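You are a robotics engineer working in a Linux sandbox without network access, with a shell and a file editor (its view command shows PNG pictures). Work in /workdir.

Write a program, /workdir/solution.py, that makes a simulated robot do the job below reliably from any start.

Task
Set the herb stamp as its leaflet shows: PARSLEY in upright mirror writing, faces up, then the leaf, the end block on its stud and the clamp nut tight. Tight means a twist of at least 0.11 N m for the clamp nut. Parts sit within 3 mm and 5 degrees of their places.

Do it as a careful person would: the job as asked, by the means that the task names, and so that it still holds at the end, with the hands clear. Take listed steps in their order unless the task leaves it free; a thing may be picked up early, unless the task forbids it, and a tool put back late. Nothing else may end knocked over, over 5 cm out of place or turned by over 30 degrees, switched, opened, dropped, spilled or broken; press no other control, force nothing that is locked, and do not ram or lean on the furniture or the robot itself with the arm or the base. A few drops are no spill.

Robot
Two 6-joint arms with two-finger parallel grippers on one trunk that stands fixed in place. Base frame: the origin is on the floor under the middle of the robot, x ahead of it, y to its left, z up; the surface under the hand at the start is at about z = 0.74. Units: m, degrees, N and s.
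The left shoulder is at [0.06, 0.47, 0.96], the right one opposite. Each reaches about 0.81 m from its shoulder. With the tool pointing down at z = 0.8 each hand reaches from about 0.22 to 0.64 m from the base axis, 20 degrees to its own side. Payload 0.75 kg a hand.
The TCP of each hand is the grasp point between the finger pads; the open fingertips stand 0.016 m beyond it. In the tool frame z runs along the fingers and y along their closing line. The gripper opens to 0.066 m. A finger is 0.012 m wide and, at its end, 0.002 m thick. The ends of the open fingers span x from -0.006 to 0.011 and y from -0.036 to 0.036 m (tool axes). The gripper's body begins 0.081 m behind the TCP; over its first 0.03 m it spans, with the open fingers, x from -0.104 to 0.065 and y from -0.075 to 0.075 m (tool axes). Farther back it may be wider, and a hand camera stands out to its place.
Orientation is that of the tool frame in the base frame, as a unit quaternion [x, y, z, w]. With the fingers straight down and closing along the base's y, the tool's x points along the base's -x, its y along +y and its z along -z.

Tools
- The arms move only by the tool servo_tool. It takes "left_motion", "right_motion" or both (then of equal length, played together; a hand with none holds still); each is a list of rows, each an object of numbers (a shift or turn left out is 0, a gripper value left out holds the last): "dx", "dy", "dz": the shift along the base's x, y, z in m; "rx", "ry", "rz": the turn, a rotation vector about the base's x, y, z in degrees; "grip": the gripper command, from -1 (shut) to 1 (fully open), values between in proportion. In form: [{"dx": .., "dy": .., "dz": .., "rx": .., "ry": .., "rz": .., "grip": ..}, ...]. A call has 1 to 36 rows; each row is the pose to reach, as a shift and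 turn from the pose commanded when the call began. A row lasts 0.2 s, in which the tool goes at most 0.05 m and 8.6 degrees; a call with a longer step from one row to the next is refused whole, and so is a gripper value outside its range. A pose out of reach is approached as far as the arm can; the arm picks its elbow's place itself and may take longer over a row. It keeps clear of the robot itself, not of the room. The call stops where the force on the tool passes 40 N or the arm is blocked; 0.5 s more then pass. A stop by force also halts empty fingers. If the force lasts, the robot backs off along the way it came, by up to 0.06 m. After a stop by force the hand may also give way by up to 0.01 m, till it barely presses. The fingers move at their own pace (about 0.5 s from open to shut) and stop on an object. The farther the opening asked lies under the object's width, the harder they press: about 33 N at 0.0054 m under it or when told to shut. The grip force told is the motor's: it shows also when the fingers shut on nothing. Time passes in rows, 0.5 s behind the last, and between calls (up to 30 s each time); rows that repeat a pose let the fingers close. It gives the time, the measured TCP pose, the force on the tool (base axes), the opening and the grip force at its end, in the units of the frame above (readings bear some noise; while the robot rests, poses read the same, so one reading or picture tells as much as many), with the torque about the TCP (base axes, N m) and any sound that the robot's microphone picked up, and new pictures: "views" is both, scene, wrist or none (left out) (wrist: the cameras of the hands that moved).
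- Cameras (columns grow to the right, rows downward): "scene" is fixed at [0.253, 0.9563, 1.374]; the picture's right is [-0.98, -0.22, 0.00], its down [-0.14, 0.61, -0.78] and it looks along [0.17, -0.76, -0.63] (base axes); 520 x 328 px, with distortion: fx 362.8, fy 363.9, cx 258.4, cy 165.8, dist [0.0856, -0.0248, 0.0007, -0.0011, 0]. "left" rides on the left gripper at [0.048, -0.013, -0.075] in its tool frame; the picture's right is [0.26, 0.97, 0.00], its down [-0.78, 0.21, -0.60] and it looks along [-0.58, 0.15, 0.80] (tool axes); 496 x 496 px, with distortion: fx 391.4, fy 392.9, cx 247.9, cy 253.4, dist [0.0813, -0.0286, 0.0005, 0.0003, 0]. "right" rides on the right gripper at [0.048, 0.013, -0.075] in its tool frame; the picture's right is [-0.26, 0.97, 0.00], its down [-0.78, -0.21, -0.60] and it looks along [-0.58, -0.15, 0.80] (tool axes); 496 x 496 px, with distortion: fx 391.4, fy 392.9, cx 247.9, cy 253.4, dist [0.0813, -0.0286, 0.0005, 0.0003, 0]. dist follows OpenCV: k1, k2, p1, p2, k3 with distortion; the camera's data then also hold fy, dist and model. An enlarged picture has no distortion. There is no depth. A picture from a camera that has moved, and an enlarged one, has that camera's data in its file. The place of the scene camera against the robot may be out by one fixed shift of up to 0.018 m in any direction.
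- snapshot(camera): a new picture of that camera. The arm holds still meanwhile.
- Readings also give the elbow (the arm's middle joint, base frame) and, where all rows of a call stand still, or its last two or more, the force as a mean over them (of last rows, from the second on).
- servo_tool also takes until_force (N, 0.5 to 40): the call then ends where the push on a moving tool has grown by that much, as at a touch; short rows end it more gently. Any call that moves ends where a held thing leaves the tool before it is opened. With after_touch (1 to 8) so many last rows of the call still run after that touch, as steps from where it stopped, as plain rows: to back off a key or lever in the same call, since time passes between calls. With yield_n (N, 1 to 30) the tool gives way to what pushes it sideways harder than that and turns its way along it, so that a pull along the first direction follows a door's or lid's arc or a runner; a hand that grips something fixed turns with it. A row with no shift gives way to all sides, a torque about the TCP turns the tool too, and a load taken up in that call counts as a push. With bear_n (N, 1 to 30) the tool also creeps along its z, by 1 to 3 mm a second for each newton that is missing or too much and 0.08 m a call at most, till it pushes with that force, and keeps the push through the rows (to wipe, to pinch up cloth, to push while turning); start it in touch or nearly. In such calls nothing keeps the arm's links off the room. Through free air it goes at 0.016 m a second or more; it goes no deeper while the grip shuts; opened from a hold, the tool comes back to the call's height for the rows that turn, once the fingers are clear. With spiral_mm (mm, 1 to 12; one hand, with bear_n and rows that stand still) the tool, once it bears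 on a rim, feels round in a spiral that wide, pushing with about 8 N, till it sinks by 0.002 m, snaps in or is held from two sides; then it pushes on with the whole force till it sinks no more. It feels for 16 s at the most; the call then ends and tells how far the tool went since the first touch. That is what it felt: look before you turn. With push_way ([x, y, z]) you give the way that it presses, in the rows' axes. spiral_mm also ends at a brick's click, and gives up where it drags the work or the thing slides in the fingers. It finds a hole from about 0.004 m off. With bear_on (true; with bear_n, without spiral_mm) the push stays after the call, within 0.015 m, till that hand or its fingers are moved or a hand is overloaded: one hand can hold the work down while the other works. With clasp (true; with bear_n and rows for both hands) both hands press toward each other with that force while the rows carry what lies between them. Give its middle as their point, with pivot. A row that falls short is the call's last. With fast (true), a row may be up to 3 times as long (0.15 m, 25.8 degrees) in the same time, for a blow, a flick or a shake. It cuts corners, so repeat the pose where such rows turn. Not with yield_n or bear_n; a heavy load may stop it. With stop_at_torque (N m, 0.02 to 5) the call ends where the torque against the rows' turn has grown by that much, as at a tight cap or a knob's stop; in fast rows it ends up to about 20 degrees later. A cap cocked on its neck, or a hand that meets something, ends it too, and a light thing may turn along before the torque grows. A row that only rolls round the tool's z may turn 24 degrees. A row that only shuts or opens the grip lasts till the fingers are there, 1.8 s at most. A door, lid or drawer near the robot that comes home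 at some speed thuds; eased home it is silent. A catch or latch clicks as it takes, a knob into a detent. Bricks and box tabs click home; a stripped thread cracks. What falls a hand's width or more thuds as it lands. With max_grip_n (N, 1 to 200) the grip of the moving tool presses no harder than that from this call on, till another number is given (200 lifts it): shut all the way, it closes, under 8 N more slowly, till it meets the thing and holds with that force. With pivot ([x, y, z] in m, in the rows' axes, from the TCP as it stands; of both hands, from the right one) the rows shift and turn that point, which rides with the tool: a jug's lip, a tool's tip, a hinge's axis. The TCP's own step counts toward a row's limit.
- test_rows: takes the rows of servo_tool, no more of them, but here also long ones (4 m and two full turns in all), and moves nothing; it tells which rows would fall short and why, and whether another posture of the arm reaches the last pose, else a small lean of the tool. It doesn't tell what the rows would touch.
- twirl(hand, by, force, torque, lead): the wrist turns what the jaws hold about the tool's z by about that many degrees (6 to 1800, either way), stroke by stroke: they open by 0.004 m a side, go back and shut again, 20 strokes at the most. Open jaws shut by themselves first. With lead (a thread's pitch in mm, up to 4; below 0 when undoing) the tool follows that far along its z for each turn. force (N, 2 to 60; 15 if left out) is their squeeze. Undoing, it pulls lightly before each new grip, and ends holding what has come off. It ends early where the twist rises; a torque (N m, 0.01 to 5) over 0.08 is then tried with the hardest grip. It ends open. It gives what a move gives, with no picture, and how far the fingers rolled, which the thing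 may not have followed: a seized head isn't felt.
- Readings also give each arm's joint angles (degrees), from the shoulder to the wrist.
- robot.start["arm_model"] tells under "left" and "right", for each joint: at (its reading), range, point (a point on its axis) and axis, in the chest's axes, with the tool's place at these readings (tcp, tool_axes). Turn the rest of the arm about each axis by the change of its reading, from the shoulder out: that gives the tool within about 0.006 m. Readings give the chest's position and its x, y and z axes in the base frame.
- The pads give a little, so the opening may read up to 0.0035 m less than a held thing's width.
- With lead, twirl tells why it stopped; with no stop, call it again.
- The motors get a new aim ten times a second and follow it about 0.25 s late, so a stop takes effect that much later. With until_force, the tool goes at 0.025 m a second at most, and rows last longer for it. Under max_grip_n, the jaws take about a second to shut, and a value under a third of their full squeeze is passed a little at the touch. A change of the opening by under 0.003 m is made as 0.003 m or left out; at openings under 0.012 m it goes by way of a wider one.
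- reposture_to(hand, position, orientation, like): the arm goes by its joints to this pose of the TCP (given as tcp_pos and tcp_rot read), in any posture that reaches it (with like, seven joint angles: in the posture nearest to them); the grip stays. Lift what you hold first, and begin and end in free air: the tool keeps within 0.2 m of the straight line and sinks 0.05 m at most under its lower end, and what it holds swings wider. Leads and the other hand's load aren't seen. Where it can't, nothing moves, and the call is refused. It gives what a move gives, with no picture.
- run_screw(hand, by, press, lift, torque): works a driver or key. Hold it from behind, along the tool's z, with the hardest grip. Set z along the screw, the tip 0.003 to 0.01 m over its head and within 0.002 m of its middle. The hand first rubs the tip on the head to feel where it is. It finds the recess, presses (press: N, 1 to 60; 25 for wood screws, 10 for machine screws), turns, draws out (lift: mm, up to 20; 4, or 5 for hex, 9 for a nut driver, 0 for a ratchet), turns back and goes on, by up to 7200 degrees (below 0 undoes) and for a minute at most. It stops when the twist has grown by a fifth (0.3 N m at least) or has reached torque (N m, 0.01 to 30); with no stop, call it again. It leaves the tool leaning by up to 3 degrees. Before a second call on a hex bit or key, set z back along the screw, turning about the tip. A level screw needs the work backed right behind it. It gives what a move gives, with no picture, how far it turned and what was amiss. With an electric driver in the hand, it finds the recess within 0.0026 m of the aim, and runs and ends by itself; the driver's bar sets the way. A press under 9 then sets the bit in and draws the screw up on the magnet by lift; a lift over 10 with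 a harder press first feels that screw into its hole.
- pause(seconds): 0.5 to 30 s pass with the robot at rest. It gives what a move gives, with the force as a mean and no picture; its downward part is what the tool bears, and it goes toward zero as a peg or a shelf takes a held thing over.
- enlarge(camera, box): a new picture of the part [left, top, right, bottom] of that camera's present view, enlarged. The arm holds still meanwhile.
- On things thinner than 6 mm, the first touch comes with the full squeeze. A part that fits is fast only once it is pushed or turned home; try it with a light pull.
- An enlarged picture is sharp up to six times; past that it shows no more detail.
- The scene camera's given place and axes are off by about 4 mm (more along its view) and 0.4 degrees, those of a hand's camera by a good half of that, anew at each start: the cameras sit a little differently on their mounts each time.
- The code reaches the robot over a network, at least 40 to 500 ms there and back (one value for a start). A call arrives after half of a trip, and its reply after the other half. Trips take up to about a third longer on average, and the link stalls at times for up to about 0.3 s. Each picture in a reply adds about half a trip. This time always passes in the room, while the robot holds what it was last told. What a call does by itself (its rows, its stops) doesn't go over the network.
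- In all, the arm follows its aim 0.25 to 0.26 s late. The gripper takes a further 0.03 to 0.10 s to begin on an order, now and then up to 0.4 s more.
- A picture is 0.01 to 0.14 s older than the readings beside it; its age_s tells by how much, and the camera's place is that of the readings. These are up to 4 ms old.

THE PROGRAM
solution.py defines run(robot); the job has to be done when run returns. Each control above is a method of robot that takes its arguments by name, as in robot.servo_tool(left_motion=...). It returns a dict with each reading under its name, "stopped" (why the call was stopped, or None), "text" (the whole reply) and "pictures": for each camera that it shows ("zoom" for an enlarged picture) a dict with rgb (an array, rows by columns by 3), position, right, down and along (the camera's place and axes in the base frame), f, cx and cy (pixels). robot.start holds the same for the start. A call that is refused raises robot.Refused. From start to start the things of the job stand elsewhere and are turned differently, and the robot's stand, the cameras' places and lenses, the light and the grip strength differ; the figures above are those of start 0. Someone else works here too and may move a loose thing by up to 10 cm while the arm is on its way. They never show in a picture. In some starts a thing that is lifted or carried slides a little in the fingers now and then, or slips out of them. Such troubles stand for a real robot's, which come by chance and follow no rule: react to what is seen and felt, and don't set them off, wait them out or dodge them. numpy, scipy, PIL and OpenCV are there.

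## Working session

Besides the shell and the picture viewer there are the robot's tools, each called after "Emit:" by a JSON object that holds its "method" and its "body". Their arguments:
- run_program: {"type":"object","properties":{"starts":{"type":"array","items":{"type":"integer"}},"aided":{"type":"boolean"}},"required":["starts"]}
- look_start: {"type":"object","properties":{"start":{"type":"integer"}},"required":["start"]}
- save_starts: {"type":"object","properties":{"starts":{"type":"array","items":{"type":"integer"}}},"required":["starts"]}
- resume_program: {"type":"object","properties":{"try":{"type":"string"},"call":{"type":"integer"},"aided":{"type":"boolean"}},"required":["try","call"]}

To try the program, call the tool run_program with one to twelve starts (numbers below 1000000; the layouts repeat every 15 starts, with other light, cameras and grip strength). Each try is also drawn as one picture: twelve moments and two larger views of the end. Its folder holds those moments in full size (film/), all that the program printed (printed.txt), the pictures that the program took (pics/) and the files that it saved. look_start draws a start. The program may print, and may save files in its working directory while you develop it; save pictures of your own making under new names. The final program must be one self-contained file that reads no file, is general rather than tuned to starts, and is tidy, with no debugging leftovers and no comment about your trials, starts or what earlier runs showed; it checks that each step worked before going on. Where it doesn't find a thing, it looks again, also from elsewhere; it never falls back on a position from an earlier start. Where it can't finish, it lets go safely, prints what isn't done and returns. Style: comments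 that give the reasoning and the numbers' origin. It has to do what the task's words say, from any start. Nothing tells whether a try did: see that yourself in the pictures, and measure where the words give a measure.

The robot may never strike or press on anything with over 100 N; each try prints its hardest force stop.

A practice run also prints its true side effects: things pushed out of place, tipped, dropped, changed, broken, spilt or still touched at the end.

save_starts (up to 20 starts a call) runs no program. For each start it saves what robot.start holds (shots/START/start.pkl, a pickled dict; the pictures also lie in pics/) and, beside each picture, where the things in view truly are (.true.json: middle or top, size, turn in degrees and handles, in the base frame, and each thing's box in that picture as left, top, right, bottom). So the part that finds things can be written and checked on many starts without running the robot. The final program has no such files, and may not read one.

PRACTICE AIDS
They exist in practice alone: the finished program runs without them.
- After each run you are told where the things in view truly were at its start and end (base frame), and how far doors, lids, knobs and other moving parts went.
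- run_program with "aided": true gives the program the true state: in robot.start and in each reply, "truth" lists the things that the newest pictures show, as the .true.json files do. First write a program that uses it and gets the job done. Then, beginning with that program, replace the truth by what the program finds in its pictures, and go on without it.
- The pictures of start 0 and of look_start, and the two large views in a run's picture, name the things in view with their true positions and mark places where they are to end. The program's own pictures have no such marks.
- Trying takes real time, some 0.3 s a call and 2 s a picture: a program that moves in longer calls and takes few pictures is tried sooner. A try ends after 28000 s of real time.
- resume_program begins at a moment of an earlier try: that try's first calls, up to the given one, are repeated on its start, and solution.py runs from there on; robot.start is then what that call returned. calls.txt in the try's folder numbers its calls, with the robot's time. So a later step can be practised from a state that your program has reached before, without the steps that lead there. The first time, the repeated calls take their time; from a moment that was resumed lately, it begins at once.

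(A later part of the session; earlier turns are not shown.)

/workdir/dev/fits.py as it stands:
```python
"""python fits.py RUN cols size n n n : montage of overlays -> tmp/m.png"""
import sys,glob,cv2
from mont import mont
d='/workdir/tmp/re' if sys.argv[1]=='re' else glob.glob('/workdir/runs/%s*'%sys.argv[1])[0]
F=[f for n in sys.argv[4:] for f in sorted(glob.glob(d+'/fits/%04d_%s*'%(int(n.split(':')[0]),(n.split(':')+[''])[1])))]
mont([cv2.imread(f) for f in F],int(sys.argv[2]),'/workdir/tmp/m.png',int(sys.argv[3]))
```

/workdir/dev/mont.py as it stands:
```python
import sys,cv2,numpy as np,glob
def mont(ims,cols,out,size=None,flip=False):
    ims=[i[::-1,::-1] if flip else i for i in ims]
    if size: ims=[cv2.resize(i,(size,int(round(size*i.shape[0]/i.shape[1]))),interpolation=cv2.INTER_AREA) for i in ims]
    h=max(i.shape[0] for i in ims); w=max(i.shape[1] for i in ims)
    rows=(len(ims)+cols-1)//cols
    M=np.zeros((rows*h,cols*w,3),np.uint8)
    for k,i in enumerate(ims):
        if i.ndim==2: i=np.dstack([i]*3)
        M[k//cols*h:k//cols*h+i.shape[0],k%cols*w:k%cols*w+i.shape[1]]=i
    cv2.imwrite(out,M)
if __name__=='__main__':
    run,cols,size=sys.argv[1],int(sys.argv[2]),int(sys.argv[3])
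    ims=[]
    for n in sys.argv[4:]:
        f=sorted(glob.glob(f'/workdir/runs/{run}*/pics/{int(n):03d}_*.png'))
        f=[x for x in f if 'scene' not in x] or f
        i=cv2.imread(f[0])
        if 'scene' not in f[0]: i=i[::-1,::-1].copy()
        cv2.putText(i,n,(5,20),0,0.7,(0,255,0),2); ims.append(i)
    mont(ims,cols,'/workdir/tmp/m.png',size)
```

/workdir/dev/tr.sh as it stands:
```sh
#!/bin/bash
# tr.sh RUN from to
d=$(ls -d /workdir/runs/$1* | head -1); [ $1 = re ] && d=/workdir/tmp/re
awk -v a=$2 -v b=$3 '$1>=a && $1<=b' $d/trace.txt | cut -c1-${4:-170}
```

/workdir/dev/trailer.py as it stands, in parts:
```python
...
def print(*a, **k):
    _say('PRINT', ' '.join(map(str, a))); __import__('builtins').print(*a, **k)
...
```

Emit:
{"method": "resume_program", "body": {"try": "023_start0", "call": 113, "aided": true}}

```text
start 0: the program ran to its end; ended at 301 s after 10 calls; force stops 0; side effects: none; picture: runs/025_start0/film.png
truly, at the start (base frame, m): stamp holder middle [0.312, 0.169, 0.758], turned -68.0 degrees; letter e block middle [0.596, 0.322, 0.755], turned 114.0 degrees; letter s block middle [0.563, 0.14, 0.755], turned 133.0 degrees; letter a block middle [0.551, 0.321, 0.755], turned -51.0 degrees; letter p block middle [0.635, 0.216, 0.762], turned -150.0 degrees; leaf block middle [0.503, 0.617, 0.755], turned -22.0 degrees; letter y block middle [0.432, 0.089, 0.755], turned 146.0 degrees; letter r block middle [0.489, 0.276, 0.755], turned 113.0 degrees; letter l block middle [0.538, 0.21, 0.755], turned -138.0 degrees; end block middle [0.481, 0.178, 0.748], turned 108.0 degrees; clamp nut middle [0.496, -0.024, 0.746], turned -22.0 degrees; letter t block middle [0.539, 0.429, 0.763], turned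 -90.0 degrees; letter f block middle [0.487, 0.513, 0.763], turned -90.0 degrees; letter board middle [0.539, 0.45, 0.746], turned -90.0 degrees; letter v block middle [0.591, 0.387, 0.763], turned -90.0 degrees; thumb nut middle [0.444, -0.12, 0.747], turned -90.0 degrees
truly, at the end (base frame, m): stamp holder middle [0.312, 0.168, 0.758], turned -68.0 degrees; letter e block middle [0.596, 0.322, 0.755], turned 114.0 degrees; letter s block middle [0.563, 0.14, 0.755], turned 133.0 degrees; letter a block middle [0.338, 0.106, 0.763], turned -68.0 degrees; letter p block middle [0.344, 0.09, 0.763], turned -68.0 degrees; leaf block middle [0.503, 0.617, 0.755], turned -22.0 degrees; letter y block middle [0.432, 0.089, 0.755], turned 146.0 degrees; letter r block middle [0.331, 0.122, 0.763], turned -68.0 degrees; letter l block middle [0.538, 0.21, 0.755], turned -138.0 degrees; end block middle [0.481, 0.178, 0.748], turned 108.0 degrees; clamp nut middle [0.496, -0.024, 0.746], turned -22.0 degrees; herb marker middle [0.641, 0.135, 0.743], turned -88.0 degrees; screw holder middle [0.619, -0.11, 0.757], turned -90.0 degrees; letter v block middle [0.591, 0.387, 0.763], turned -90.0 degrees; thumb nut middle [0.514, -0.11, 0.747], turned -90.0 degrees; leaflet middle [0.809, 0.27, 0.873], turned -95.0 degrees
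every row is in reach
[32.5, 66.6, 0.0, 29.8, 3.0, 79.3, 167.8] [0.5705, 0.1326, 0.7918] [-8.2, 4.4, 2.5] None
[32.5, 66.6, 0.0, 29.8, 3.0, 79.3, 167.8] [0.5706, 0.1324, 0.792] [-8.5, 5.0, 2.9] None
[32.5, 66.6, 0.0, 29.7, 3.0, 79.3, 167.8] [0.5707, 0.1323, 0.7921] [-7.4, 4.0, 3.3] None
{'rz': 10} left hand would fall short: row 6 (row 6: joint 6 at its end (1 is at the shoulder); short by 0.004 m and 3.0 degrees; no clear posture reaches the last pose from here; it does with the tool turned by [3.0, -15.0, 1.0] degrees about the base axes)
[32.5, 67.3, 0.0, 32.4, 3.0, 77.1, 174.8] [0.5655, 0.1352, 0.771] [4.2, -1.6, 0.1] None
{'rz': -20} every row is in reach
[32.2, 66.2, 0.0, 28.4, 4.2, 80.8, 155.3] [0.5716, 0.1312, 0.8044] [-15.7, 9.8, 3.8] None
{'rz': -20} left hand would fall short: row 5, 6 (row 5: joint 2 at its end (1 is at the shoulder); short by 0.003 m and 2.0 degrees; no clear posture reaches the last pose from here; it does with the tool turned by [-8.0, -13.0, 1.0] degrees about the base axes)
[31.9, 65.5, 0.0, 24.9, 5.0, 83.2, 139.9] [0.5773, 0.1276, 0.8302] [-12.7, 8.8, 4.9] None
```

```bash
cd /workdir; ls runs/025_start0/pics runs/025_start0/film | tail -30; python - <<'E'
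import cv2,glob,numpy as np
f=sorted(glob.glob('/workdir/runs/025_start0/pics/*scene.png'))[-1]
g=sorted(glob.glob('/workdir/runs/025_start0/film/*'))
print(f,g)
ims=[cv2.resize(cv2.imread(x),(1040,656)) for x in [f,g[-1]]]
cv2.imwrite('/workdir/tmp/m.png',np.vstack(ims))
E
```

```text
runs/025_start0/film:
00_0s.png
01_18s.png
02_31s.png
03_52s.png
04_74s.png
05_118s.png
06_144s.png
07_167s.png
08_200s.png
09_236s.png
10_266s.png
11_301s.png

runs/025_start0/pics:
141_left.json
141_left.png
143_left.json
143_left.png
143_scene.json
143_scene.png
/workdir/runs/025_start0/pics/143_scene.png ['/workdir/runs/025_start0/film/00_0s.png', '/workdir/runs/025_start0/film/01_18s.png', '/workdir/runs/025_start0/film/02_31s.png', '/workdir/runs/025_start0/film/03_52s.png', '/workdir/runs/025_start0/film/04_74s.png', '/workdir/runs/025_start0/film/05_118s.png', '/workdir/runs/025_start0/film/06_144s.png', '/workdir/runs/025_start0/film/07_167s.png', '/workdir/runs/025_start0/film/08_200s.png', '/workdir/runs/025_start0/film/09_236s.png', '/workdir/runs/025_start0/film/10_266s.png', '/workdir/runs/025_start0/film/11_301s.png']
```

View /workdir/tmp/m.png

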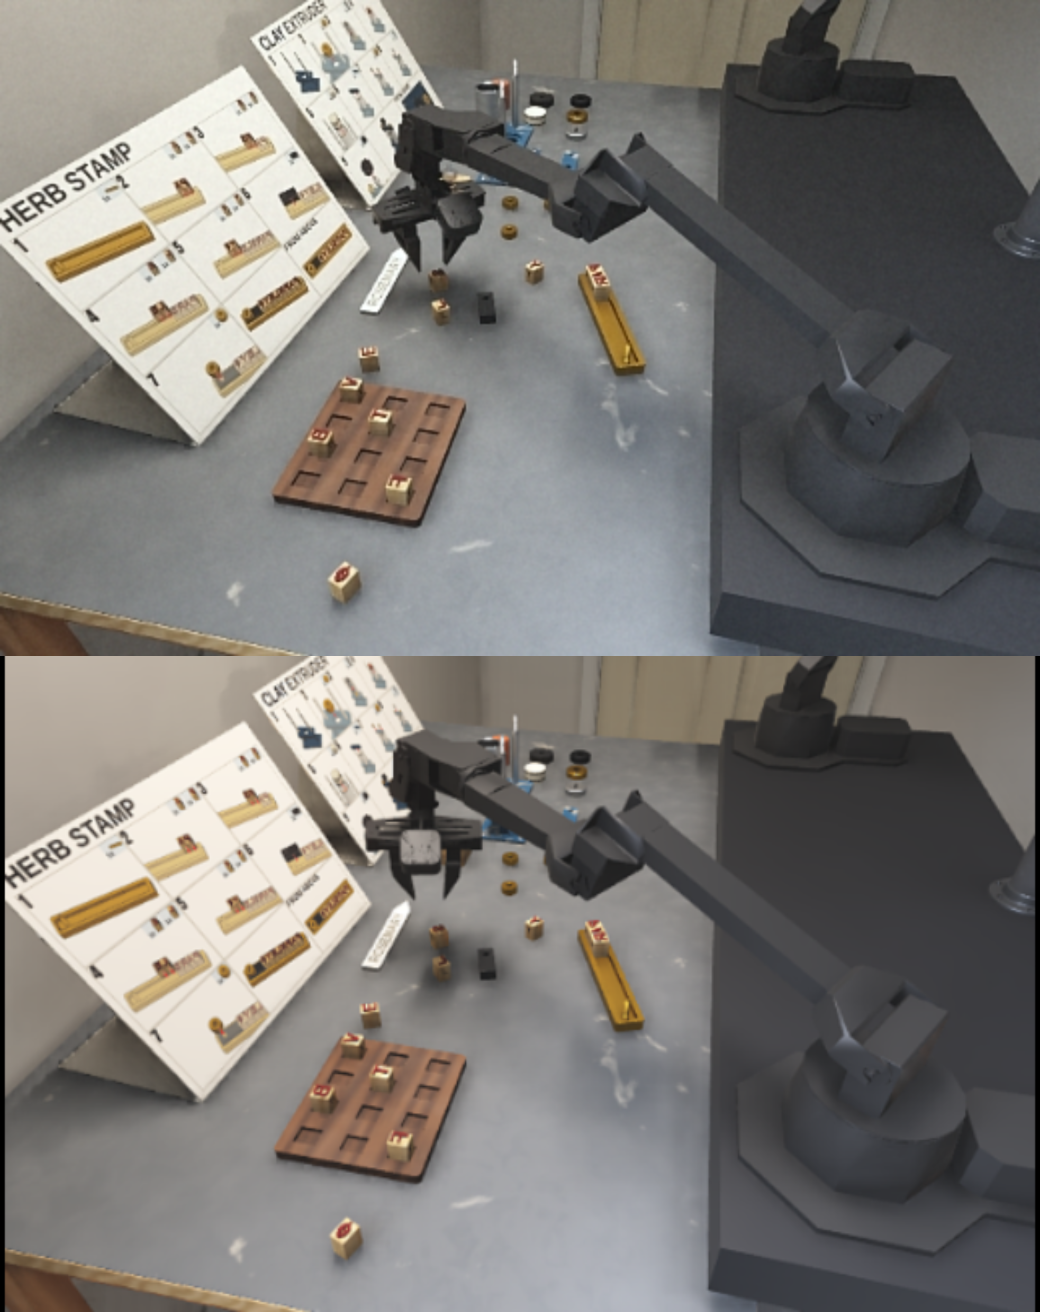

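```bash
cd /workdir; bash dev/tr.sh 023_start0 228 246; echo; bash dev/tr.sh 023_start0 279 292; echo; bash dev/tr.sh 023_start0 322 380 150
```

```text
 229    move l [593.7 335.0 823.3|y114.2 l0.0] off [-2.6 -0.2 -6.3] F [-2.3  0.2  0.4] w39.8
 230    track E sup 0.89 seen 1.00 d [-1.1 2.3 1.5|-0.1 0.4 1.5] -> [592.2 332.7 741.5|-0.1 0.4 115.8]
 230    seen E [592.2 332.7 756.4] y115.8 true [596 322 755] y114 t0
 231    move l [591.9 333.2 769.8|y115.8 l0.0] off [-1.2 -0.2  0.6] F [-1.2 -0.6  1.2] w39.8
 232    track E sup 0.01 seen 1.00 d [-0.1 0.3 -0.2|-0.0 -0.0 0.1] -> [591.9 332.5 741.4|-0.0 -0.0 115.9]
 232 PRINT Trouble: the E is not where it was
 232 recover
 233   grip 53.80 w53.8 f0 [591.2 332.6 770.4|y115.3 l0.1]
 234   move l [591.1 332.6 825.4|y115.3 l0.1] off [-0.8  0.8 -5.9] F [ 1.9 -1.2 -1. ] w53.8
 234  seek E
 234   PRINT Looking for the E
 234   look_over [592.2 332.7 756.4] 130 955.00
 236     move l [473.4 319.6 955.0|y5.0 l20.0] off [0.1 1.4 2.1] F [ 0.7 -0.7 -0.5] w65.8
 238     move l [444.0 402.4 955.0|y-35.0 l20.0] off [ 1.6 -0.8  2.3] F [-0.5 -0.2 -0.2] w65.8
 239  found E [505.0 297.8 739.2|-0.0 0.0 116.1] true [509 288 755] y115 t0
 239 set_part E grasp(left w22 lean0 skew0 along0 cost0)
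 239  take E grasp(left w22 lean0 skew0 along0 cost0)
 241    move l [504.8 298.2 822.4|y116.1 l0.0] off [-2.  -0.2 -1.8] F [-0.4 -0.1 -0.5] w39.8
 242    track E sup 0.93 seen 1.00 d [-1.2 -0.3 2.7|-0.4 0.5 0.3] -> [505.8 296.9 741.9|-0.4 0.5 116.3]
 242    seen E [505.7 296.9 756.8] y116.3 true [509 288 755] y115 t0
 243    move l [505.5 297.4 770.2|y116.3 l0.0] off [-0.5  0.7 -0.7] F [-1.7 -0.1  0.7] w39.8
 244    track E sup 0.82 seen 1.00 d [0.7 0.3 -0.1|-0.2 0.5 0.0] -> [505.1 297.4 741.8|-0.2 0.5 116.3]
 244    seen E [505.  297.5 756.7] y116.3 true [509 288 755] y115 t0
 245    grip 0 w20.8 f32 [505.5 297.9 769.8|y116.4 l0.2]
 245  set_block E
 245   line_up [-7.5 1.8 20.0|6.0 0.0 0.0] (2.50 1.20 2.00)

 279   track holder sup 0.97 seen 0.65 d [-0.2 0.3 0.7|-0.8 -0.4 0.2] -> [310.4 173.4 743.2|-0.8 -0.4 -66.2]
 279   seen holder [310.5 173.5 751.2] y-66.2 true [312 168 758] y-68 t0
 279   track P sup 0.97 seen 0.46 d [0.6 0.1 -0.1|0.0 -0.0 0.0] -> [345.0 95.7 751.2|0.0 -0.0 -66.2]
 279   sits P True
 279   track A sup 0.92 seen 0.41 d [0.1 0.1 -0.1|0.0 0.0 0.3] -> [337.9 111.6 751.2|0.0 0.0 -65.9]
 279   sits A True
 279   track R sup 0.93 seen 0.46 d [-0.0 -0.2 -0.1|0.0 -0.0 0.1] -> [330.7 127.2 751.1|0.0 -0.0 -66.1]
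 279   sits R True
 279   track S sup 0.91 seen 0.52 d [-0.4 0.2 -0.1|-0.0 0.1 -0.2] -> [324.1 143.3 751.1|-0.0 0.1 -66.4]
 279   sits S True
 279   track L sup 0.95 seen 0.45 d [-0.4 0.4 -0.1|0.0 0.0 0.1] -> [317.3 158.9 751.1|0.0 0.0 -66.1]
 279   sits L True
 279   track E sup 0.82 seen 0.55 d [-0.8 -0.3 0.1|-1.0 -0.1 -1.5] -> [309.7 174.6 751.3|-1.0 -0.1 -67.7]
 279   sits E True
 279   track Y sup 0.76 seen 1.00 d [-0.7 -0.5 -0.0|-0.4 -0.6 -0.4] -> [302.7 189.9 751.2|-0.4 -0.6 -66.6]
 279   sits Y True
 279 set_part leaf grasp(left w22 lean0 skew0 along0 cost0)
 279  take leaf grasp(left w22 lean0 skew0 along0 cost0)
 282    move l [491.2 628.4 821.8|y159.3 l0.0] off [-1.9  0.1 -2.3] F [-1.  -0.7  0.5] w39.8
 283    track leaf sup 0.74 seen 1.00 d [-2.1 0.7 1.4|0.1 0.1 0.6] -> [493.4 626.8 739.9|0.1 0.1 160.0]
 283    seen leaf [493.2 626.8 754.5] y-20.1 true [503 617 755] y-22 t0
 283 PRINT Trouble: the leaf lies otherwise than it seemed to
 283 recover
 283 set_part leaf grasp(left w22 lean0 skew0 along0 cost0)
 283  take leaf grasp(left w22 lean0 skew0 along0 cost0)
 285    move l [493.7 626.7 822.8|y-20.1 l0.0] off [ 1.7  0.1 -0.2] F [ 0.1  0.3 -0.5] w39.8
 286    track leaf sup 0.89 seen 1.00 d [-1.5 0.4 -0.2|0.2 -0.5 0.1] -> [492.0 627.7 739.4|0.2 -0.5 -20.0]
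 286    seen leaf [491.8 627.7 754.3] y-20.0 true [503 617 755] y-22 t0
 287    move l [492.3 627.6 767.7|y-20.0 l0.0] off [-1.6  0.9 -0.5] F [-0.4  0.3 -0.8] w39.8
 288    track leaf sup 0.86 seen 1.00 d [0.3 -0.4 0.2|-0.3 -0.4 -0.6] -> [492.0 627.2 739.6|-0.3 -0.4 -20.6]
 288    seen leaf [491.9 627.3 754.4] y-20.6 true [503 617 755] y-22 t0
 289    move l [492.3 627.2 767.8|y-20.6 l0.0] off [-0.3  1.3 -0.2] F [-0.5  0.1 -0.5] w39.8
 290    grip 0 w20.8 f33 [491.9 627.9 767.5|y-20.3 l0.0]
 290  set_block leaf
 290   line_up [-41.5 1.8 20.0|6.0 0.0 0.0] (2.50 1.20 2.00)
 292     move l [292.6 211.1 821.0|y-66.2 l6.0] off [-0.6 -0.9  2.7] F [ 0.  -0.7  0.1] w20.8

 323    move l [260.0 600.0 980.0|y-0.0 l0.0] off [-1.2  0.6  1.5] F [-0.9 -0.1  0.1] w65.8
 325    move r [436.8 -116.3 836.1|y-0.0 l0.0] off [-2.2 -2.9 -7.7] F [-2.  -1.6  0.6] w43.9
 326    track clamp nut sup 0.51 seen 1.00 d [-3.8 3.0 -11.1|0.1 -1.5 0.0] -> [432.5 -113.3 751.0|0.1 -1.5 0.0]
 326 PRINT Trouble: the clamp nut is not where it was
 326 recover
 326  seek clamp nut
 326   PRINT Looking for the clamp nut
 326   look_over [ 436.3 -116.3  768.1] 130 955.00
 328     move r [358.7 -219.2 955.0|y65.0 l20.0] off [ 0.7 -0.   1.3] F [-0.4 -0.4 -0.2] w66.0
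 330     move r [358.7 -219.2 955.0|y90.0 l5.0] off [ 1.1 -0.2 -0.3] F [1.7 0.4 0. ] w66.0
 331  found clamp nut [503.2 -23.8 738.9|0.0 0.0 0.0] true [496 -24 746] y-22 t0
 331 ferry clamp nut
 331  take clamp nut grasp(left w26 lean-35 skew0 along0 cost297)
 333    move r [260.0 -600.0 980.0|y-0.0 l0.0] off [-1.   0.7  2.9] F [-1.2  0.7 -0.5] w66.0
 336    move l [484.3 8.8 800.2|y120.0 l35.0] off [ -3.8   1.5 -10.9] F [ 1.  -0.4  0.6] w43.7
 337    track clamp nut sup 0.81 seen 1.00 d [-5.3 7.8 5.6|-0.5 -0.1 -0.0] -> [497.9 -16.0 744.5|-0.5 -0.1 -0.0]
 337    seen clamp nut [497.9 -16.  750.5] y0.0 true [496 -24 746] y-22 t0
 338    move l [494.8 -10.7 760.7|y120.0 l35.0] off [-1.2  0.8 -1. ] F [-1.2  0.1  0.9] w43.7
 339    track clamp nut sup 0.94 seen 1.00 d [-0.2 0.5 0.4|-0.0 -0.1 0.0] -> [497.7 -15.5 744.9|-0.0 -0.1 0.0]
 339    seen clamp nut [497.7 -15.5 750.9] y0.0 true [496 -24 746] y-22 t0
 340    grip 0 w24.4 f33 [494.1 -10.7 760.3|y119.8 l34.8]
 340  put_down left [424.0 68.0 740.0|-0.0 0.0 -20.0]
 341    move l [423.0 73.8 807.4|y100.0 l35.0] off [ 0.   0.2 -2.7] F [ 1.2 -1.5 -1.6] w24.7
 342    track clamp nut sup 0.94 seen 0.79 d [0.3 -0.8 0.2|-1.3 -0.7 0.0] -> [424.0 67.5 789.5|-1.0 -0.4 -19.8]
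 342    hold [3.2 0.1 -16.3|29.9 16.0 -115.7] w24.7 at [424.0 67.5 789.5|-1.0 -0.4 -19.8] true [424  60 792] y-41 t0
 343    move l [423.0 74.3 754.9|y100.0 l33.5] off [ 2.6 -1.8  4.6] F [-0.3 -0.9  1. ] w24.7
 344    move l [423.0 74.3 754.9|y100.0 l33.5] off [ 2.8 -1.5  4.4] F [ 0.3 -0.4  5.5] w24.7
 344   let_go left
 345     grip 44.00 w43.4 f0 [426.5 73.3 759.1|y100.2 l33.9]
 346     move l [420.5 103.4 804.7|y100.2 l33.9] off [-0.5  1.2 -3.5] F [ 0.4 -0.8 -1.9] w43.7
 347    track clamp nut sup 0.84 seen 1.00 d [0.7 -0.5 0.2|-0.3 -0.2 -0.0] -> [427.4 65.7 744.1|-0.3 -0.2 -19.4]
 347    seen clamp nut [427.4  65.7 750.1] y0.0 true [427  59 746] y-41 t0
 347 set_part clamp nut grasp(left w26 lean0 skew0 along0 cost0)
 347  take clamp nut grasp(left w26 lean0 skew0 along0 cost0)
 349    move l [427.9 65.7 818.1|y-0.0 l0.0] off [-2.5 -0.2  0.1] F [-1.8  2.1  0.4] w43.7
 350    track clamp nut sup 0.66 seen 1.00 d [-1.5 0.8 -1.1|-0.6 0.4 -0.0] -> [426.0 66.5 743.1|-0.6 0.4 -0.0]
 350 PRINT Trouble: the clamp nut is not where it was
 350 recover
 350  seek clamp nut
 350   PRINT Looking for the clamp nut
 350   look_over [427.4  65.7 750.1] 130 955.00
 352     move l [279.9 89.0 955.0|y-35.0 l20.0] off [ 1.1 -0.7 -0.4] F [-0.7  0.4 -1.1] w65.5
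 354     move l [310.6 171.3 955.0|y-50.0 l20.0] off [ 1.6 -0.1 -0.6] F [ 1.4 -1.6 -0.8] w65.5
 355  found clamp nut [427.3 66.5 743.4|0.0 0.0 0.0] true [427  59 746] y-41 t0
 355 set_part clamp nut grasp(left w26 lean0 skew0 along0 cost0)
 355  take clamp nut grasp(left w26 lean0 skew0 along0 cost0)
 357    move l [427.8 66.5 817.4|y-0.0 l0.0] off [-0.3  1.7  0.5] F [-2.1  2.7  0.6] w43.7
 358    track clamp nut sup 0.68 seen 1.00 d [-1.5 -0.0 -0.7|-0.4 0.1 -0.0] -> [425.9 66.5 742.7|-0.4 0.1 -0.0]
 358 PRINT Trouble: the clamp nut is not where it was
 358 recover
 358  seek clamp nut
 358   PRINT Looking for the clamp nut
 358   look_over [427.3  66.5 749.4] 130 955.00
 360     move l [279.9 89.0 955.0|y-35.0 l20.0] off [-0.9 -0.9 -0. ] F [-1.   1.8  0. ] w65.5
 362     move l [310.6 171.3 955.0|y-50.0 l20.0] off [-0.4 -1.  -1.3] F [-0.6  1.3 -0.7] w65.5
 363  found clamp nut [426.8 67.0 742.8|0.0 0.0 0.0] true [427  59 746] y-41 t0
 363 set_part clamp nut grasp(left w26 lean0 skew0 along0 cost0)
 363  take clamp nut grasp(left w26 lean0 skew0 along0 cost0)
 365    move l [427.3 67.0 816.8|y-0.0 l0.0] off [1.5 1.5 3.8] F [-2.6  3.2  0.5] w43.7
 366    track clamp nut sup 0.67 seen 1.00 d [-0.9 -0.8 -0.1|-0.3 0.1 -0.0] -> [425.9 66.3 742.8|-0.3 0.1 -0.0]
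 366 PRINT Trouble: the clamp nut is not where it was
 366 recover
 366  seek clamp nut
 366   PRINT Looking for the clamp nut
 366   look_over [426.8  67.  748.8] 130 955.00
 368     move l [244.6 -37.3 955.0|y-20.0 l5.0] off [-1.3 -0.1 -0.8] F [-2.3  5.8 -2. ] w65.5
 370     move l [279.9 89.0 955.0|y-10.0 l20.0] off [ 0.6 -1.4 -3. ] F [ 0.9 -1.8 -0.3] w65.5
 371  found clamp nut [426.7 66.7 742.5|0.0 0.0 0.0] true [427  59 746] y-41 t0
 371 set_part clamp nut grasp(left w26 lean0 skew0 along0 cost0)
 371  take clamp nut grasp(left w26 lean0 skew0 along0 cost0)
 373    move l [427.2 66.7 816.5|y-0.0 l0.0] off [ 1.3  1.8 -1.1] F [ 0.8 -0.9  0.1] w43.7
 374    track clamp nut sup 0.68 seen 1.00 d [-0.8 -0.4 0.5|-0.6 0.4 -0.0] -> [425.9 66.3 743.1|-0.6 0.4 -0.0]
 374    seen clamp nut [425.9  66.3 749.1] y0.0 true [427  59 746] y-41 t0
 375    move l [426.4 66.3 762.1|y-0.0 l0.0] off [-2.1 -1.5  1.2] F [-0.5  1.6 -0.7] w43.7
 376    track clamp nut sup 0.80 seen 1.00 d [-0.1 0.4 0.6|-0.6 0.5 -0.0] -> [425.8 66.7 743.7|-0.6 0.5 -0.0]
 376    seen clamp nut [425.8  66.7 749.7] y0.0 true [427  59 746] y-41 t0
 377    move l [426.3 66.7 762.7|y-0.0 l0.0] off [-0.4 -1.1  0.3] F [ 0.6 -0.1 -1.1] w43.7
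 378    grip 0 w24.2 f33 [426.1 65.5 762.9|y0.0 l0.3]
 378  set_on_stud clamp nut
 378   line_up [-83.0 0.0 38.0|0.0 0.0 0.0] (0.80 0.80 2.00)
 379     move l [277.0 249.6 811.2|y-66.2 l0.0] off [ 1.5 -1.4  3.3] F [-0.9  0.4 -0.8] w24.2
 380     track clamp nut sup 0.84 seen 0.70 d [0.0 0.1 -0.4|-0.3 0.3 0.0] -> [278.7 248.2 794.9|-0.1 -0.2 -66.4]
 380     hold [-0.2 0.1 -19.5|-0.3 0.3 0.0] w24.2 at [278.7 248.2 794.9|-0.1 -0.2 -66.4] true [282 243 799] y-109 t0
 380     track holder sup 0.99 seen 0.30 d [-0.1 0.2 -0.1|0.1 -0.6 0.1] -> [310.5 174.0 743.1|0.1 -0.6 -66.2]
 380     seen holder [310.4 174.  751.1] y-66.2 true [312 168 758] y-68 t0
```

```bash
cd /workdir/dev; python fits.py 023_start0 4 420 326 337 347 350 358 374 376 380:clamp
```

```text
(no output)
```

View /workdir/tmp/m.png

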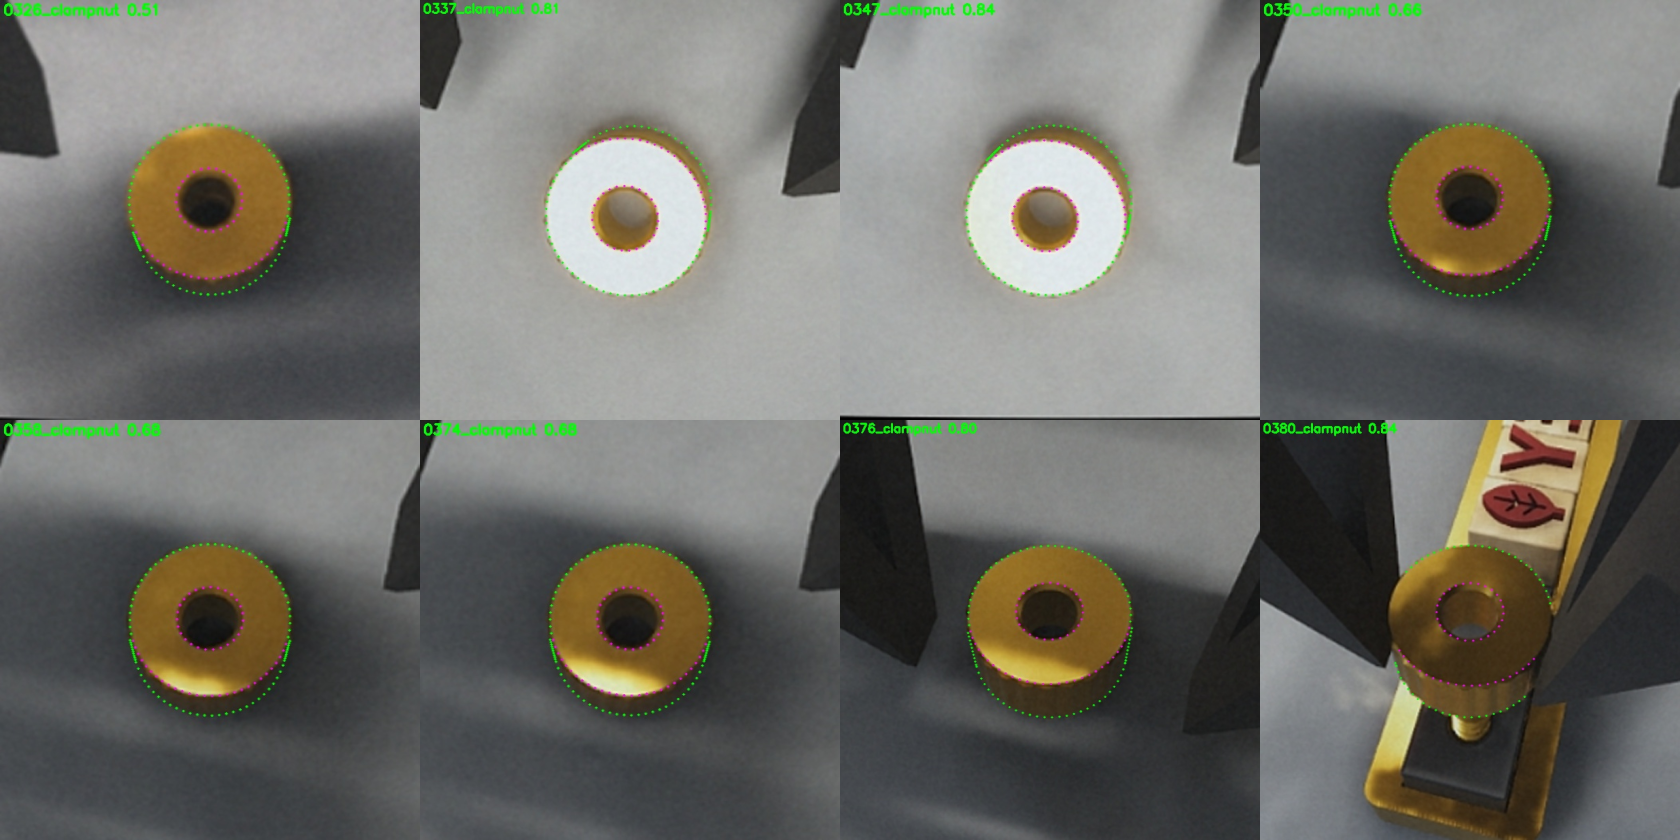

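```bash
cd /workdir; grep -E "PRINT| set_part | ferry | bring_holder|seen holder|hold \[" runs/023_start7/trace.txt | cut -c1-150 | head -70
```

```text
  32 bring_holder
  36    seen holder [ 566.9 -297.3  748.3] y-98.2 true [ 564 -290  758] y82 t0
  38    seen holder [ 567.1 -297.5  748.4] y-98.3 true [ 564 -290  758] y82 t0
  46   seen holder [ 536.8 -293.1  748.3] y-87.2 true [ 533 -286  758] y94 t0
  48   seen holder [ 535.8 -288.   748.1] y-87.1 true [ 533 -286  758] y94 t0
  48 ferry P
  59    hold [6.4 -0.0 -25.3|-1.2 19.7 178.6] w21.0 at [457.7 -139.1 794.9|-0.5 -0.7 -1.1] true [ 453 -137  809] y-1 t2
  63 set_part P grasp(right w22 lean0 skew0 along0 cost0)
  72     hold [0.3 -0.1 -30.8|-0.1 1.0 -0.2] w21.0 at [541.2 -362.8 792.8|5.9 1.2 -87.2] true [ 536 -360  808] y-87 t6
  72     seen holder [ 537.1 -288.   748.8] y-87.1 true [ 533 -286  758] y94 t0
  74     hold [0.3 -0.1 -30.8|-0.1 1.0 -0.2] w21.0 at [544.4 -357.2 767.2|6.8 0.5 -86.5] true [ 539 -355  787] y-89 t25
  74     seen holder [ 537.1 -288.   748.5] y-87.0 true [ 533 -286  758] y94 t0
  82    hold [0.3 -0.1 -30.8|-0.1 1.0 -0.2] w21.0 at [537.1 -361.1 744.8|-1.0 -0.1 -86.3] true [ 534 -356  769] y-82 t63
  90   seen holder [ 537.1 -288.8  748.2] y-86.8 true [ 535 -303  758] y94 t0
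  95   seen holder [ 536.7 -290.1  747.3] y-86.8 true [ 535 -303  758] y94 t0
 100   seen holder [ 538.  -292.9  748.7] y-86.8 true [ 535 -303  758] y94 t0
 100 PRINT Trouble: the P is not in its place
 100   PRINT Looking for the P
 108 ferry P
 111 PRINT Trouble: the P is not where it was
 111   PRINT Looking for the P
 153   PRINT Looking for the S
 202 ferry S
 207 PRINT Trouble: the S is not where it was
 209   PRINT Looking for the S
 214 ferry S
 217 PRINT Trouble: the S is not where it was
 217   PRINT Looking for the S
 259 ferry S
 264 PRINT Trouble: the S is not where it was
 264   PRINT Looking for the S
 308 ferry S
 312 PRINT Trouble: the S is not where it was
 312   PRINT Looking for the S
 396 ferry S
 400 PRINT Trouble: the S lies otherwise than it seemed to
 400 ferry S
 403 PRINT Trouble: the S is not where it was
 405   PRINT Looking for the S
 449 ferry S
 456 PRINT Trouble: the S is not where it was
 458   PRINT Looking for the S
 465 ferry S
 469 PRINT Trouble: the S is not where it was
 471   PRINT Looking for the S
 477 ferry S
 480 PRINT Trouble: the S is not where it was
 480   PRINT Looking for the S
 492 ferry S
 495 PRINT Trouble: the S is not where it was
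 495   PRINT Looking for the S
 500 ferry S
 503 PRINT Trouble: the S is not where it was
 505   PRINT Looking for the S
 510 ferry S
 513 PRINT Trouble: the S is not where it was
 515   PRINT Looking for the S
 520 ferry S
 523 PRINT Trouble: the S is not where it was
 523   PRINT Looking for the S
 535 ferry S
 538 PRINT Trouble: the S is not where it was
 538   PRINT Looking for the S
 543 ferry S
 546 PRINT Trouble: the S is not where it was
 548   PRINT Looking for the S
 592 ferry S
 598 PRINT Trouble: the S lies otherwise than it seemed to
 599 PRINT Trouble: a pose is out of reach
 600 PRINT Trouble: a pose is out of reach
```

```bash
cd /workdir; bash dev/tr.sh 023_start7 30 32 150 | tail -16; bash dev/tr.sh 023_start7 100 112 150; bash dev/tr.sh 023_start7 152 153 150;  bash dev/tr.sh 023_start7 201 218 150; cd dev;  python fits.py 023_start7 4 400 111 207 217 264 312 400 403 456
```

```text
  32    offsets left [ 0.4 -0.3  0.3  0.4  0.1  0.9] [0.5 0.4 0.7 0.3 0.7 0.4]
  32    offsets right [ 0.3 -0.1  0.2 -1.8 -1.1 -1.5] [0.4 0.5 0.7 0.5 0.7 0.3]
  32  holder [ 568.8 -290.7  744.8] y-99 up1.0 true [ 564 -290  758] y82 t0
  32  P [ 585.3 -134.3  753.5] y1 up1.0 true [ 579 -133  755] y1 t0
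  32  A [ 527.6 -143.8  754.9] y-94 up1.0 true [ 523 -143  755] y-93 t0
  32  R [ 476.5 -217.3  753.5] y-145 up1.0 true [ 473 -216  755] y-145 t0
  32  S [470.1 164.5 755.9] y-109 up0.0 true [471 164 751] y70 t90
  32  L [452.8 -78.3 757.6] y-7 up1.0 true [449 -77 755] y-6 t0
  32  E [ 335.3 -140.4  751.8] y58 up1.0 true [ 331 -143  755] y56 t0
  32  Y [ 384.5 -124.1  753.6] y-42 up1.0 true [ 380 -125  755] y-43 t0
  32  leaf [654.8 212.7 754. ] y134 up1.0 true [651 208 755] y134 t0
  32  end block [ 431.  -375.4  746.3] y28 up1.0 true [ 429 -374  748] y29 t0
  32  clamp nut [ 439.9 -312.2  738.4] y0 up1.0 true [ 436 -308  746] y119 t0
  32 choose_setter
  32 bring_holder
  32  take holder grasp(right w38 lean0 skew0 along0 cost0)
 100   track holder sup 0.89 seen 0.37 d [2.9 1.0 1.3|-0.2 0.6 0.0] -> [537.9 -292.9 740.7|-0.2 0.6 -86.8]
 100   seen holder [ 538.  -292.9  748.7] y-86.8 true [ 535 -303  758] y94 t0
 100   track P sup 0.28 seen 1.00 d [-1.1 0.4 -0.1|-0.6 0.0 2.0] -> [543.0 -376.2 748.6|-0.6 0.0 -84.8]
 100   sits P False
 100 PRINT Trouble: the P is not in its place
 100 recover
 100  seek P
 100   PRINT Looking for the P
 100   look_over [ 542.7 -377.3  763.5] 130 955.00
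 101     renewed right [543.6 -334.2 835.2|y-88.9 l1.3] 271.30
 103     move r [394.7 -411.1 955.0|y35.0 l20.0] off [  0.6 -11.6  -5.7] F [-0.1 -0.2 -1.1] w65.9
 104     renewed right [395.7 -431.0 948.5|y32.6 l22.4] 281.20
 105     move r [394.7 -411.1 955.0|y35.0 l20.0] off [ 1.2 -9.1 -2.5] F [0.1 0.  0. ] w65.9
 107     move r [449.9 -470.1 955.0|y25.0 l20.0] off [-1.1 -9.1 -6.3] F [0.4 0.  0. ] w65.9
 108  found P [516.5 -410.2 786.6|90.0 0.0 -176.5] true [ 537 -362  761] y0 t90
 108 ferry P
 108  take P grasp(right w17 lean-35 skew0 along0 cost52)
 110    move r [513.3 -357.7 838.3|y93.5 l35.0] off [ 0.2 -1.1 -3.1] F [ 0.2  0.8 -0.3] w34.9
 111    track None sup 0.22 seen 1.00 d [-12.4 -7.9 2.5|-0.1 -0.9 -0.8] -> [528.7 -406.9 778.7|89.9 0.8 -177.4]
 111 PRINT Trouble: the P is not where it was
 111 recover
 111  seek P
 111   PRINT Looking for the P
 111   look_over [ 515.6 -395.4  786.6] 130 955.00
 152       move l [379.4 586.2 955.0|y20.0 l20.0] off [-1.6  0.8 -1.5] F [-0.2  0.1 -0.9] w65.9
 153    holder [ 539.8 -303.9  744.5] y-87 up1.0 true [ 535 -303  758] y94 t0
 153    P [471.4 167.3 756. ] y-110 up0.0 true [ 537 -362  761] y0 t90
 153    A [ 527.  -144.6  753.9] y-93 up1.0 true [ 523 -143  755] y-93 t0
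 153    R [ 476.8 -217.1  750.7] y-145 up1.0 true [ 473 -216  755] y-145 t0
 153    S None  true [471 164 751] y70 t90
 153    L [452.6 -78.2 755.5] y-7 up1.0 true [449 -77 755] y-6 t0
 153    E [ 334.1 -143.4  755.3] y56 up1.0 true [ 331 -143  755] y56 t0
 153    Y [ 383.2 -126.1  756.5] y-43 up1.0 true [ 380 -125  755] y-43 t0
 153    leaf [655.  211.2 754.7] y134 up1.0 true [651 208 755] y134 t0
 153    end block [ 431.  -375.   749.2] y28 up1.0 true [ 429 -374  748] y29 t0
 153    clamp nut [ 438.6 -311.2  742.8] y0 up1.0 true [ 436 -308  746] y119 t0
 153  found P [485.4 162.3 756.0|90.0 -0.0 -109.7] true [ 537 -362  761] y0 t90
 153  seek S
 153   PRINT Looking for the S
 153   look_over [470.1 164.5 755.9] 130 955.00
 201       move l [379.4 586.2 955.0|y20.0 l20.0] off [-0.1  1.   0. ] F [ 0.2 -0.3 -0.6] w65.9
 202    holder [ 539.4 -304.5  744.4] y-87 up1.0 true [ 535 -303  758] y94 t0
 202    P [477.  166.2 749. ] y70 up-1.0 true [ 537 -362  761] y0 t90
 202    A [ 526.3 -144.3  755.4] y-93 up1.0 true [ 523 -143  755] y-93 t0
 202    R [ 475.9 -217.4  752.3] y-145 up1.0 true [ 473 -216  755] y-145 t0
 202    S [ 538.6 -367.4  750.6] y63 up0.0 true [471 164 751] y70 t90
 202    L [452.5 -77.7 755.9] y-7 up1.0 true [449 -77 755] y-6 t0
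 202    E [ 334.1 -142.9  754.3] y56 up1.0 true [ 331 -143  755] y56 t0
 202    Y [ 383.  -125.5  756. ] y-43 up1.0 true [ 380 -125  755] y-43 t0
 202    leaf [654.6 211.4 755. ] y134 up1.0 true [651 208 755] y134 t0
 202    end block [ 430.6 -375.2  749.2] y28 up1.0 true [ 429 -374  748] y29 t0
 202    clamp nut [ 441.4 -308.5  743.9] y0 up1.0 true [ 436 -308  746] y119 t0
 202  found S [553.5 -367.4 750.6|0.3 -90.0 0.0] true [471 164 751] y70 t90
 202 ferry S
 202  take S grasp(right w22 lean-35 skew-9 along0 cost268)
 203    move l [260.0 600.0 980.0|y-0.0 l0.0] off [-1.3 -1.1  2. ] F [ 0.3 -1.  -0.3] w65.9
 206    move r [501.4 -361.7 803.3|y171.3 l35.0] off [-2.   1.3 -5.8] F [ 0.2  0.5 -1.3] w42.8
 207    track None sup 0.57 seen 1.00 d [-3.7 -2.2 -4.0|-0.4 0.1 -0.7] -> [557.5 -369.6 746.8|78.9 -89.3 -79.1]
 207 PRINT Trouble: the S is not where it was
 207 recover
 208   grip 56.80 w56.9 f0 [499.4 -360.6 797.6|y171.9 l34.4]
 209   move r [468.7 -355.8 843.0|y171.9 l34.4] off [ 0.3 -0.8 -0.9] F [-1.1  0.3  0. ] w56.9
 209  seek S
 209   PRINT Looking for the S
 209   look_over [ 538.6 -367.4  750.6] 130 955.00
 211     move r [394.7 -411.1 955.0|y35.0 l20.0] off [-1.6 -2.  -1.6] F [ 0.1  0.3 -0.2] w65.9
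 213     move r [449.9 -470.1 955.0|y25.0 l20.0] off [-0.9  0.1  0.5] F [-2.2 -1.1 -1.5] w65.9
 214  found S [517.1 -409.1 784.8|90.0 0.0 -176.4] true [471 164 751] y70 t90
 214 ferry S
 214  take S grasp(right w17 lean-35 skew0 along0 cost52)
 216    move r [513.9 -356.6 836.5|y93.6 l35.0] off [ 0.6  1.5 -1.4] F [ 0.4  0.6 -0.7] w34.9
 217    track None sup 0.32 seen 1.00 d [-13.3 -9.0 9.2|0.0 1.0 -1.9] -> [529.8 -399.1 775.8|90.1 1.9 -175.4]
 217 PRINT Trouble: the S is not where it was
 217 recover
 217  seek S
 217   PRINT Looking for the S
 217   look_over [ 516.2 -394.2  784.8] 130 955.00
```

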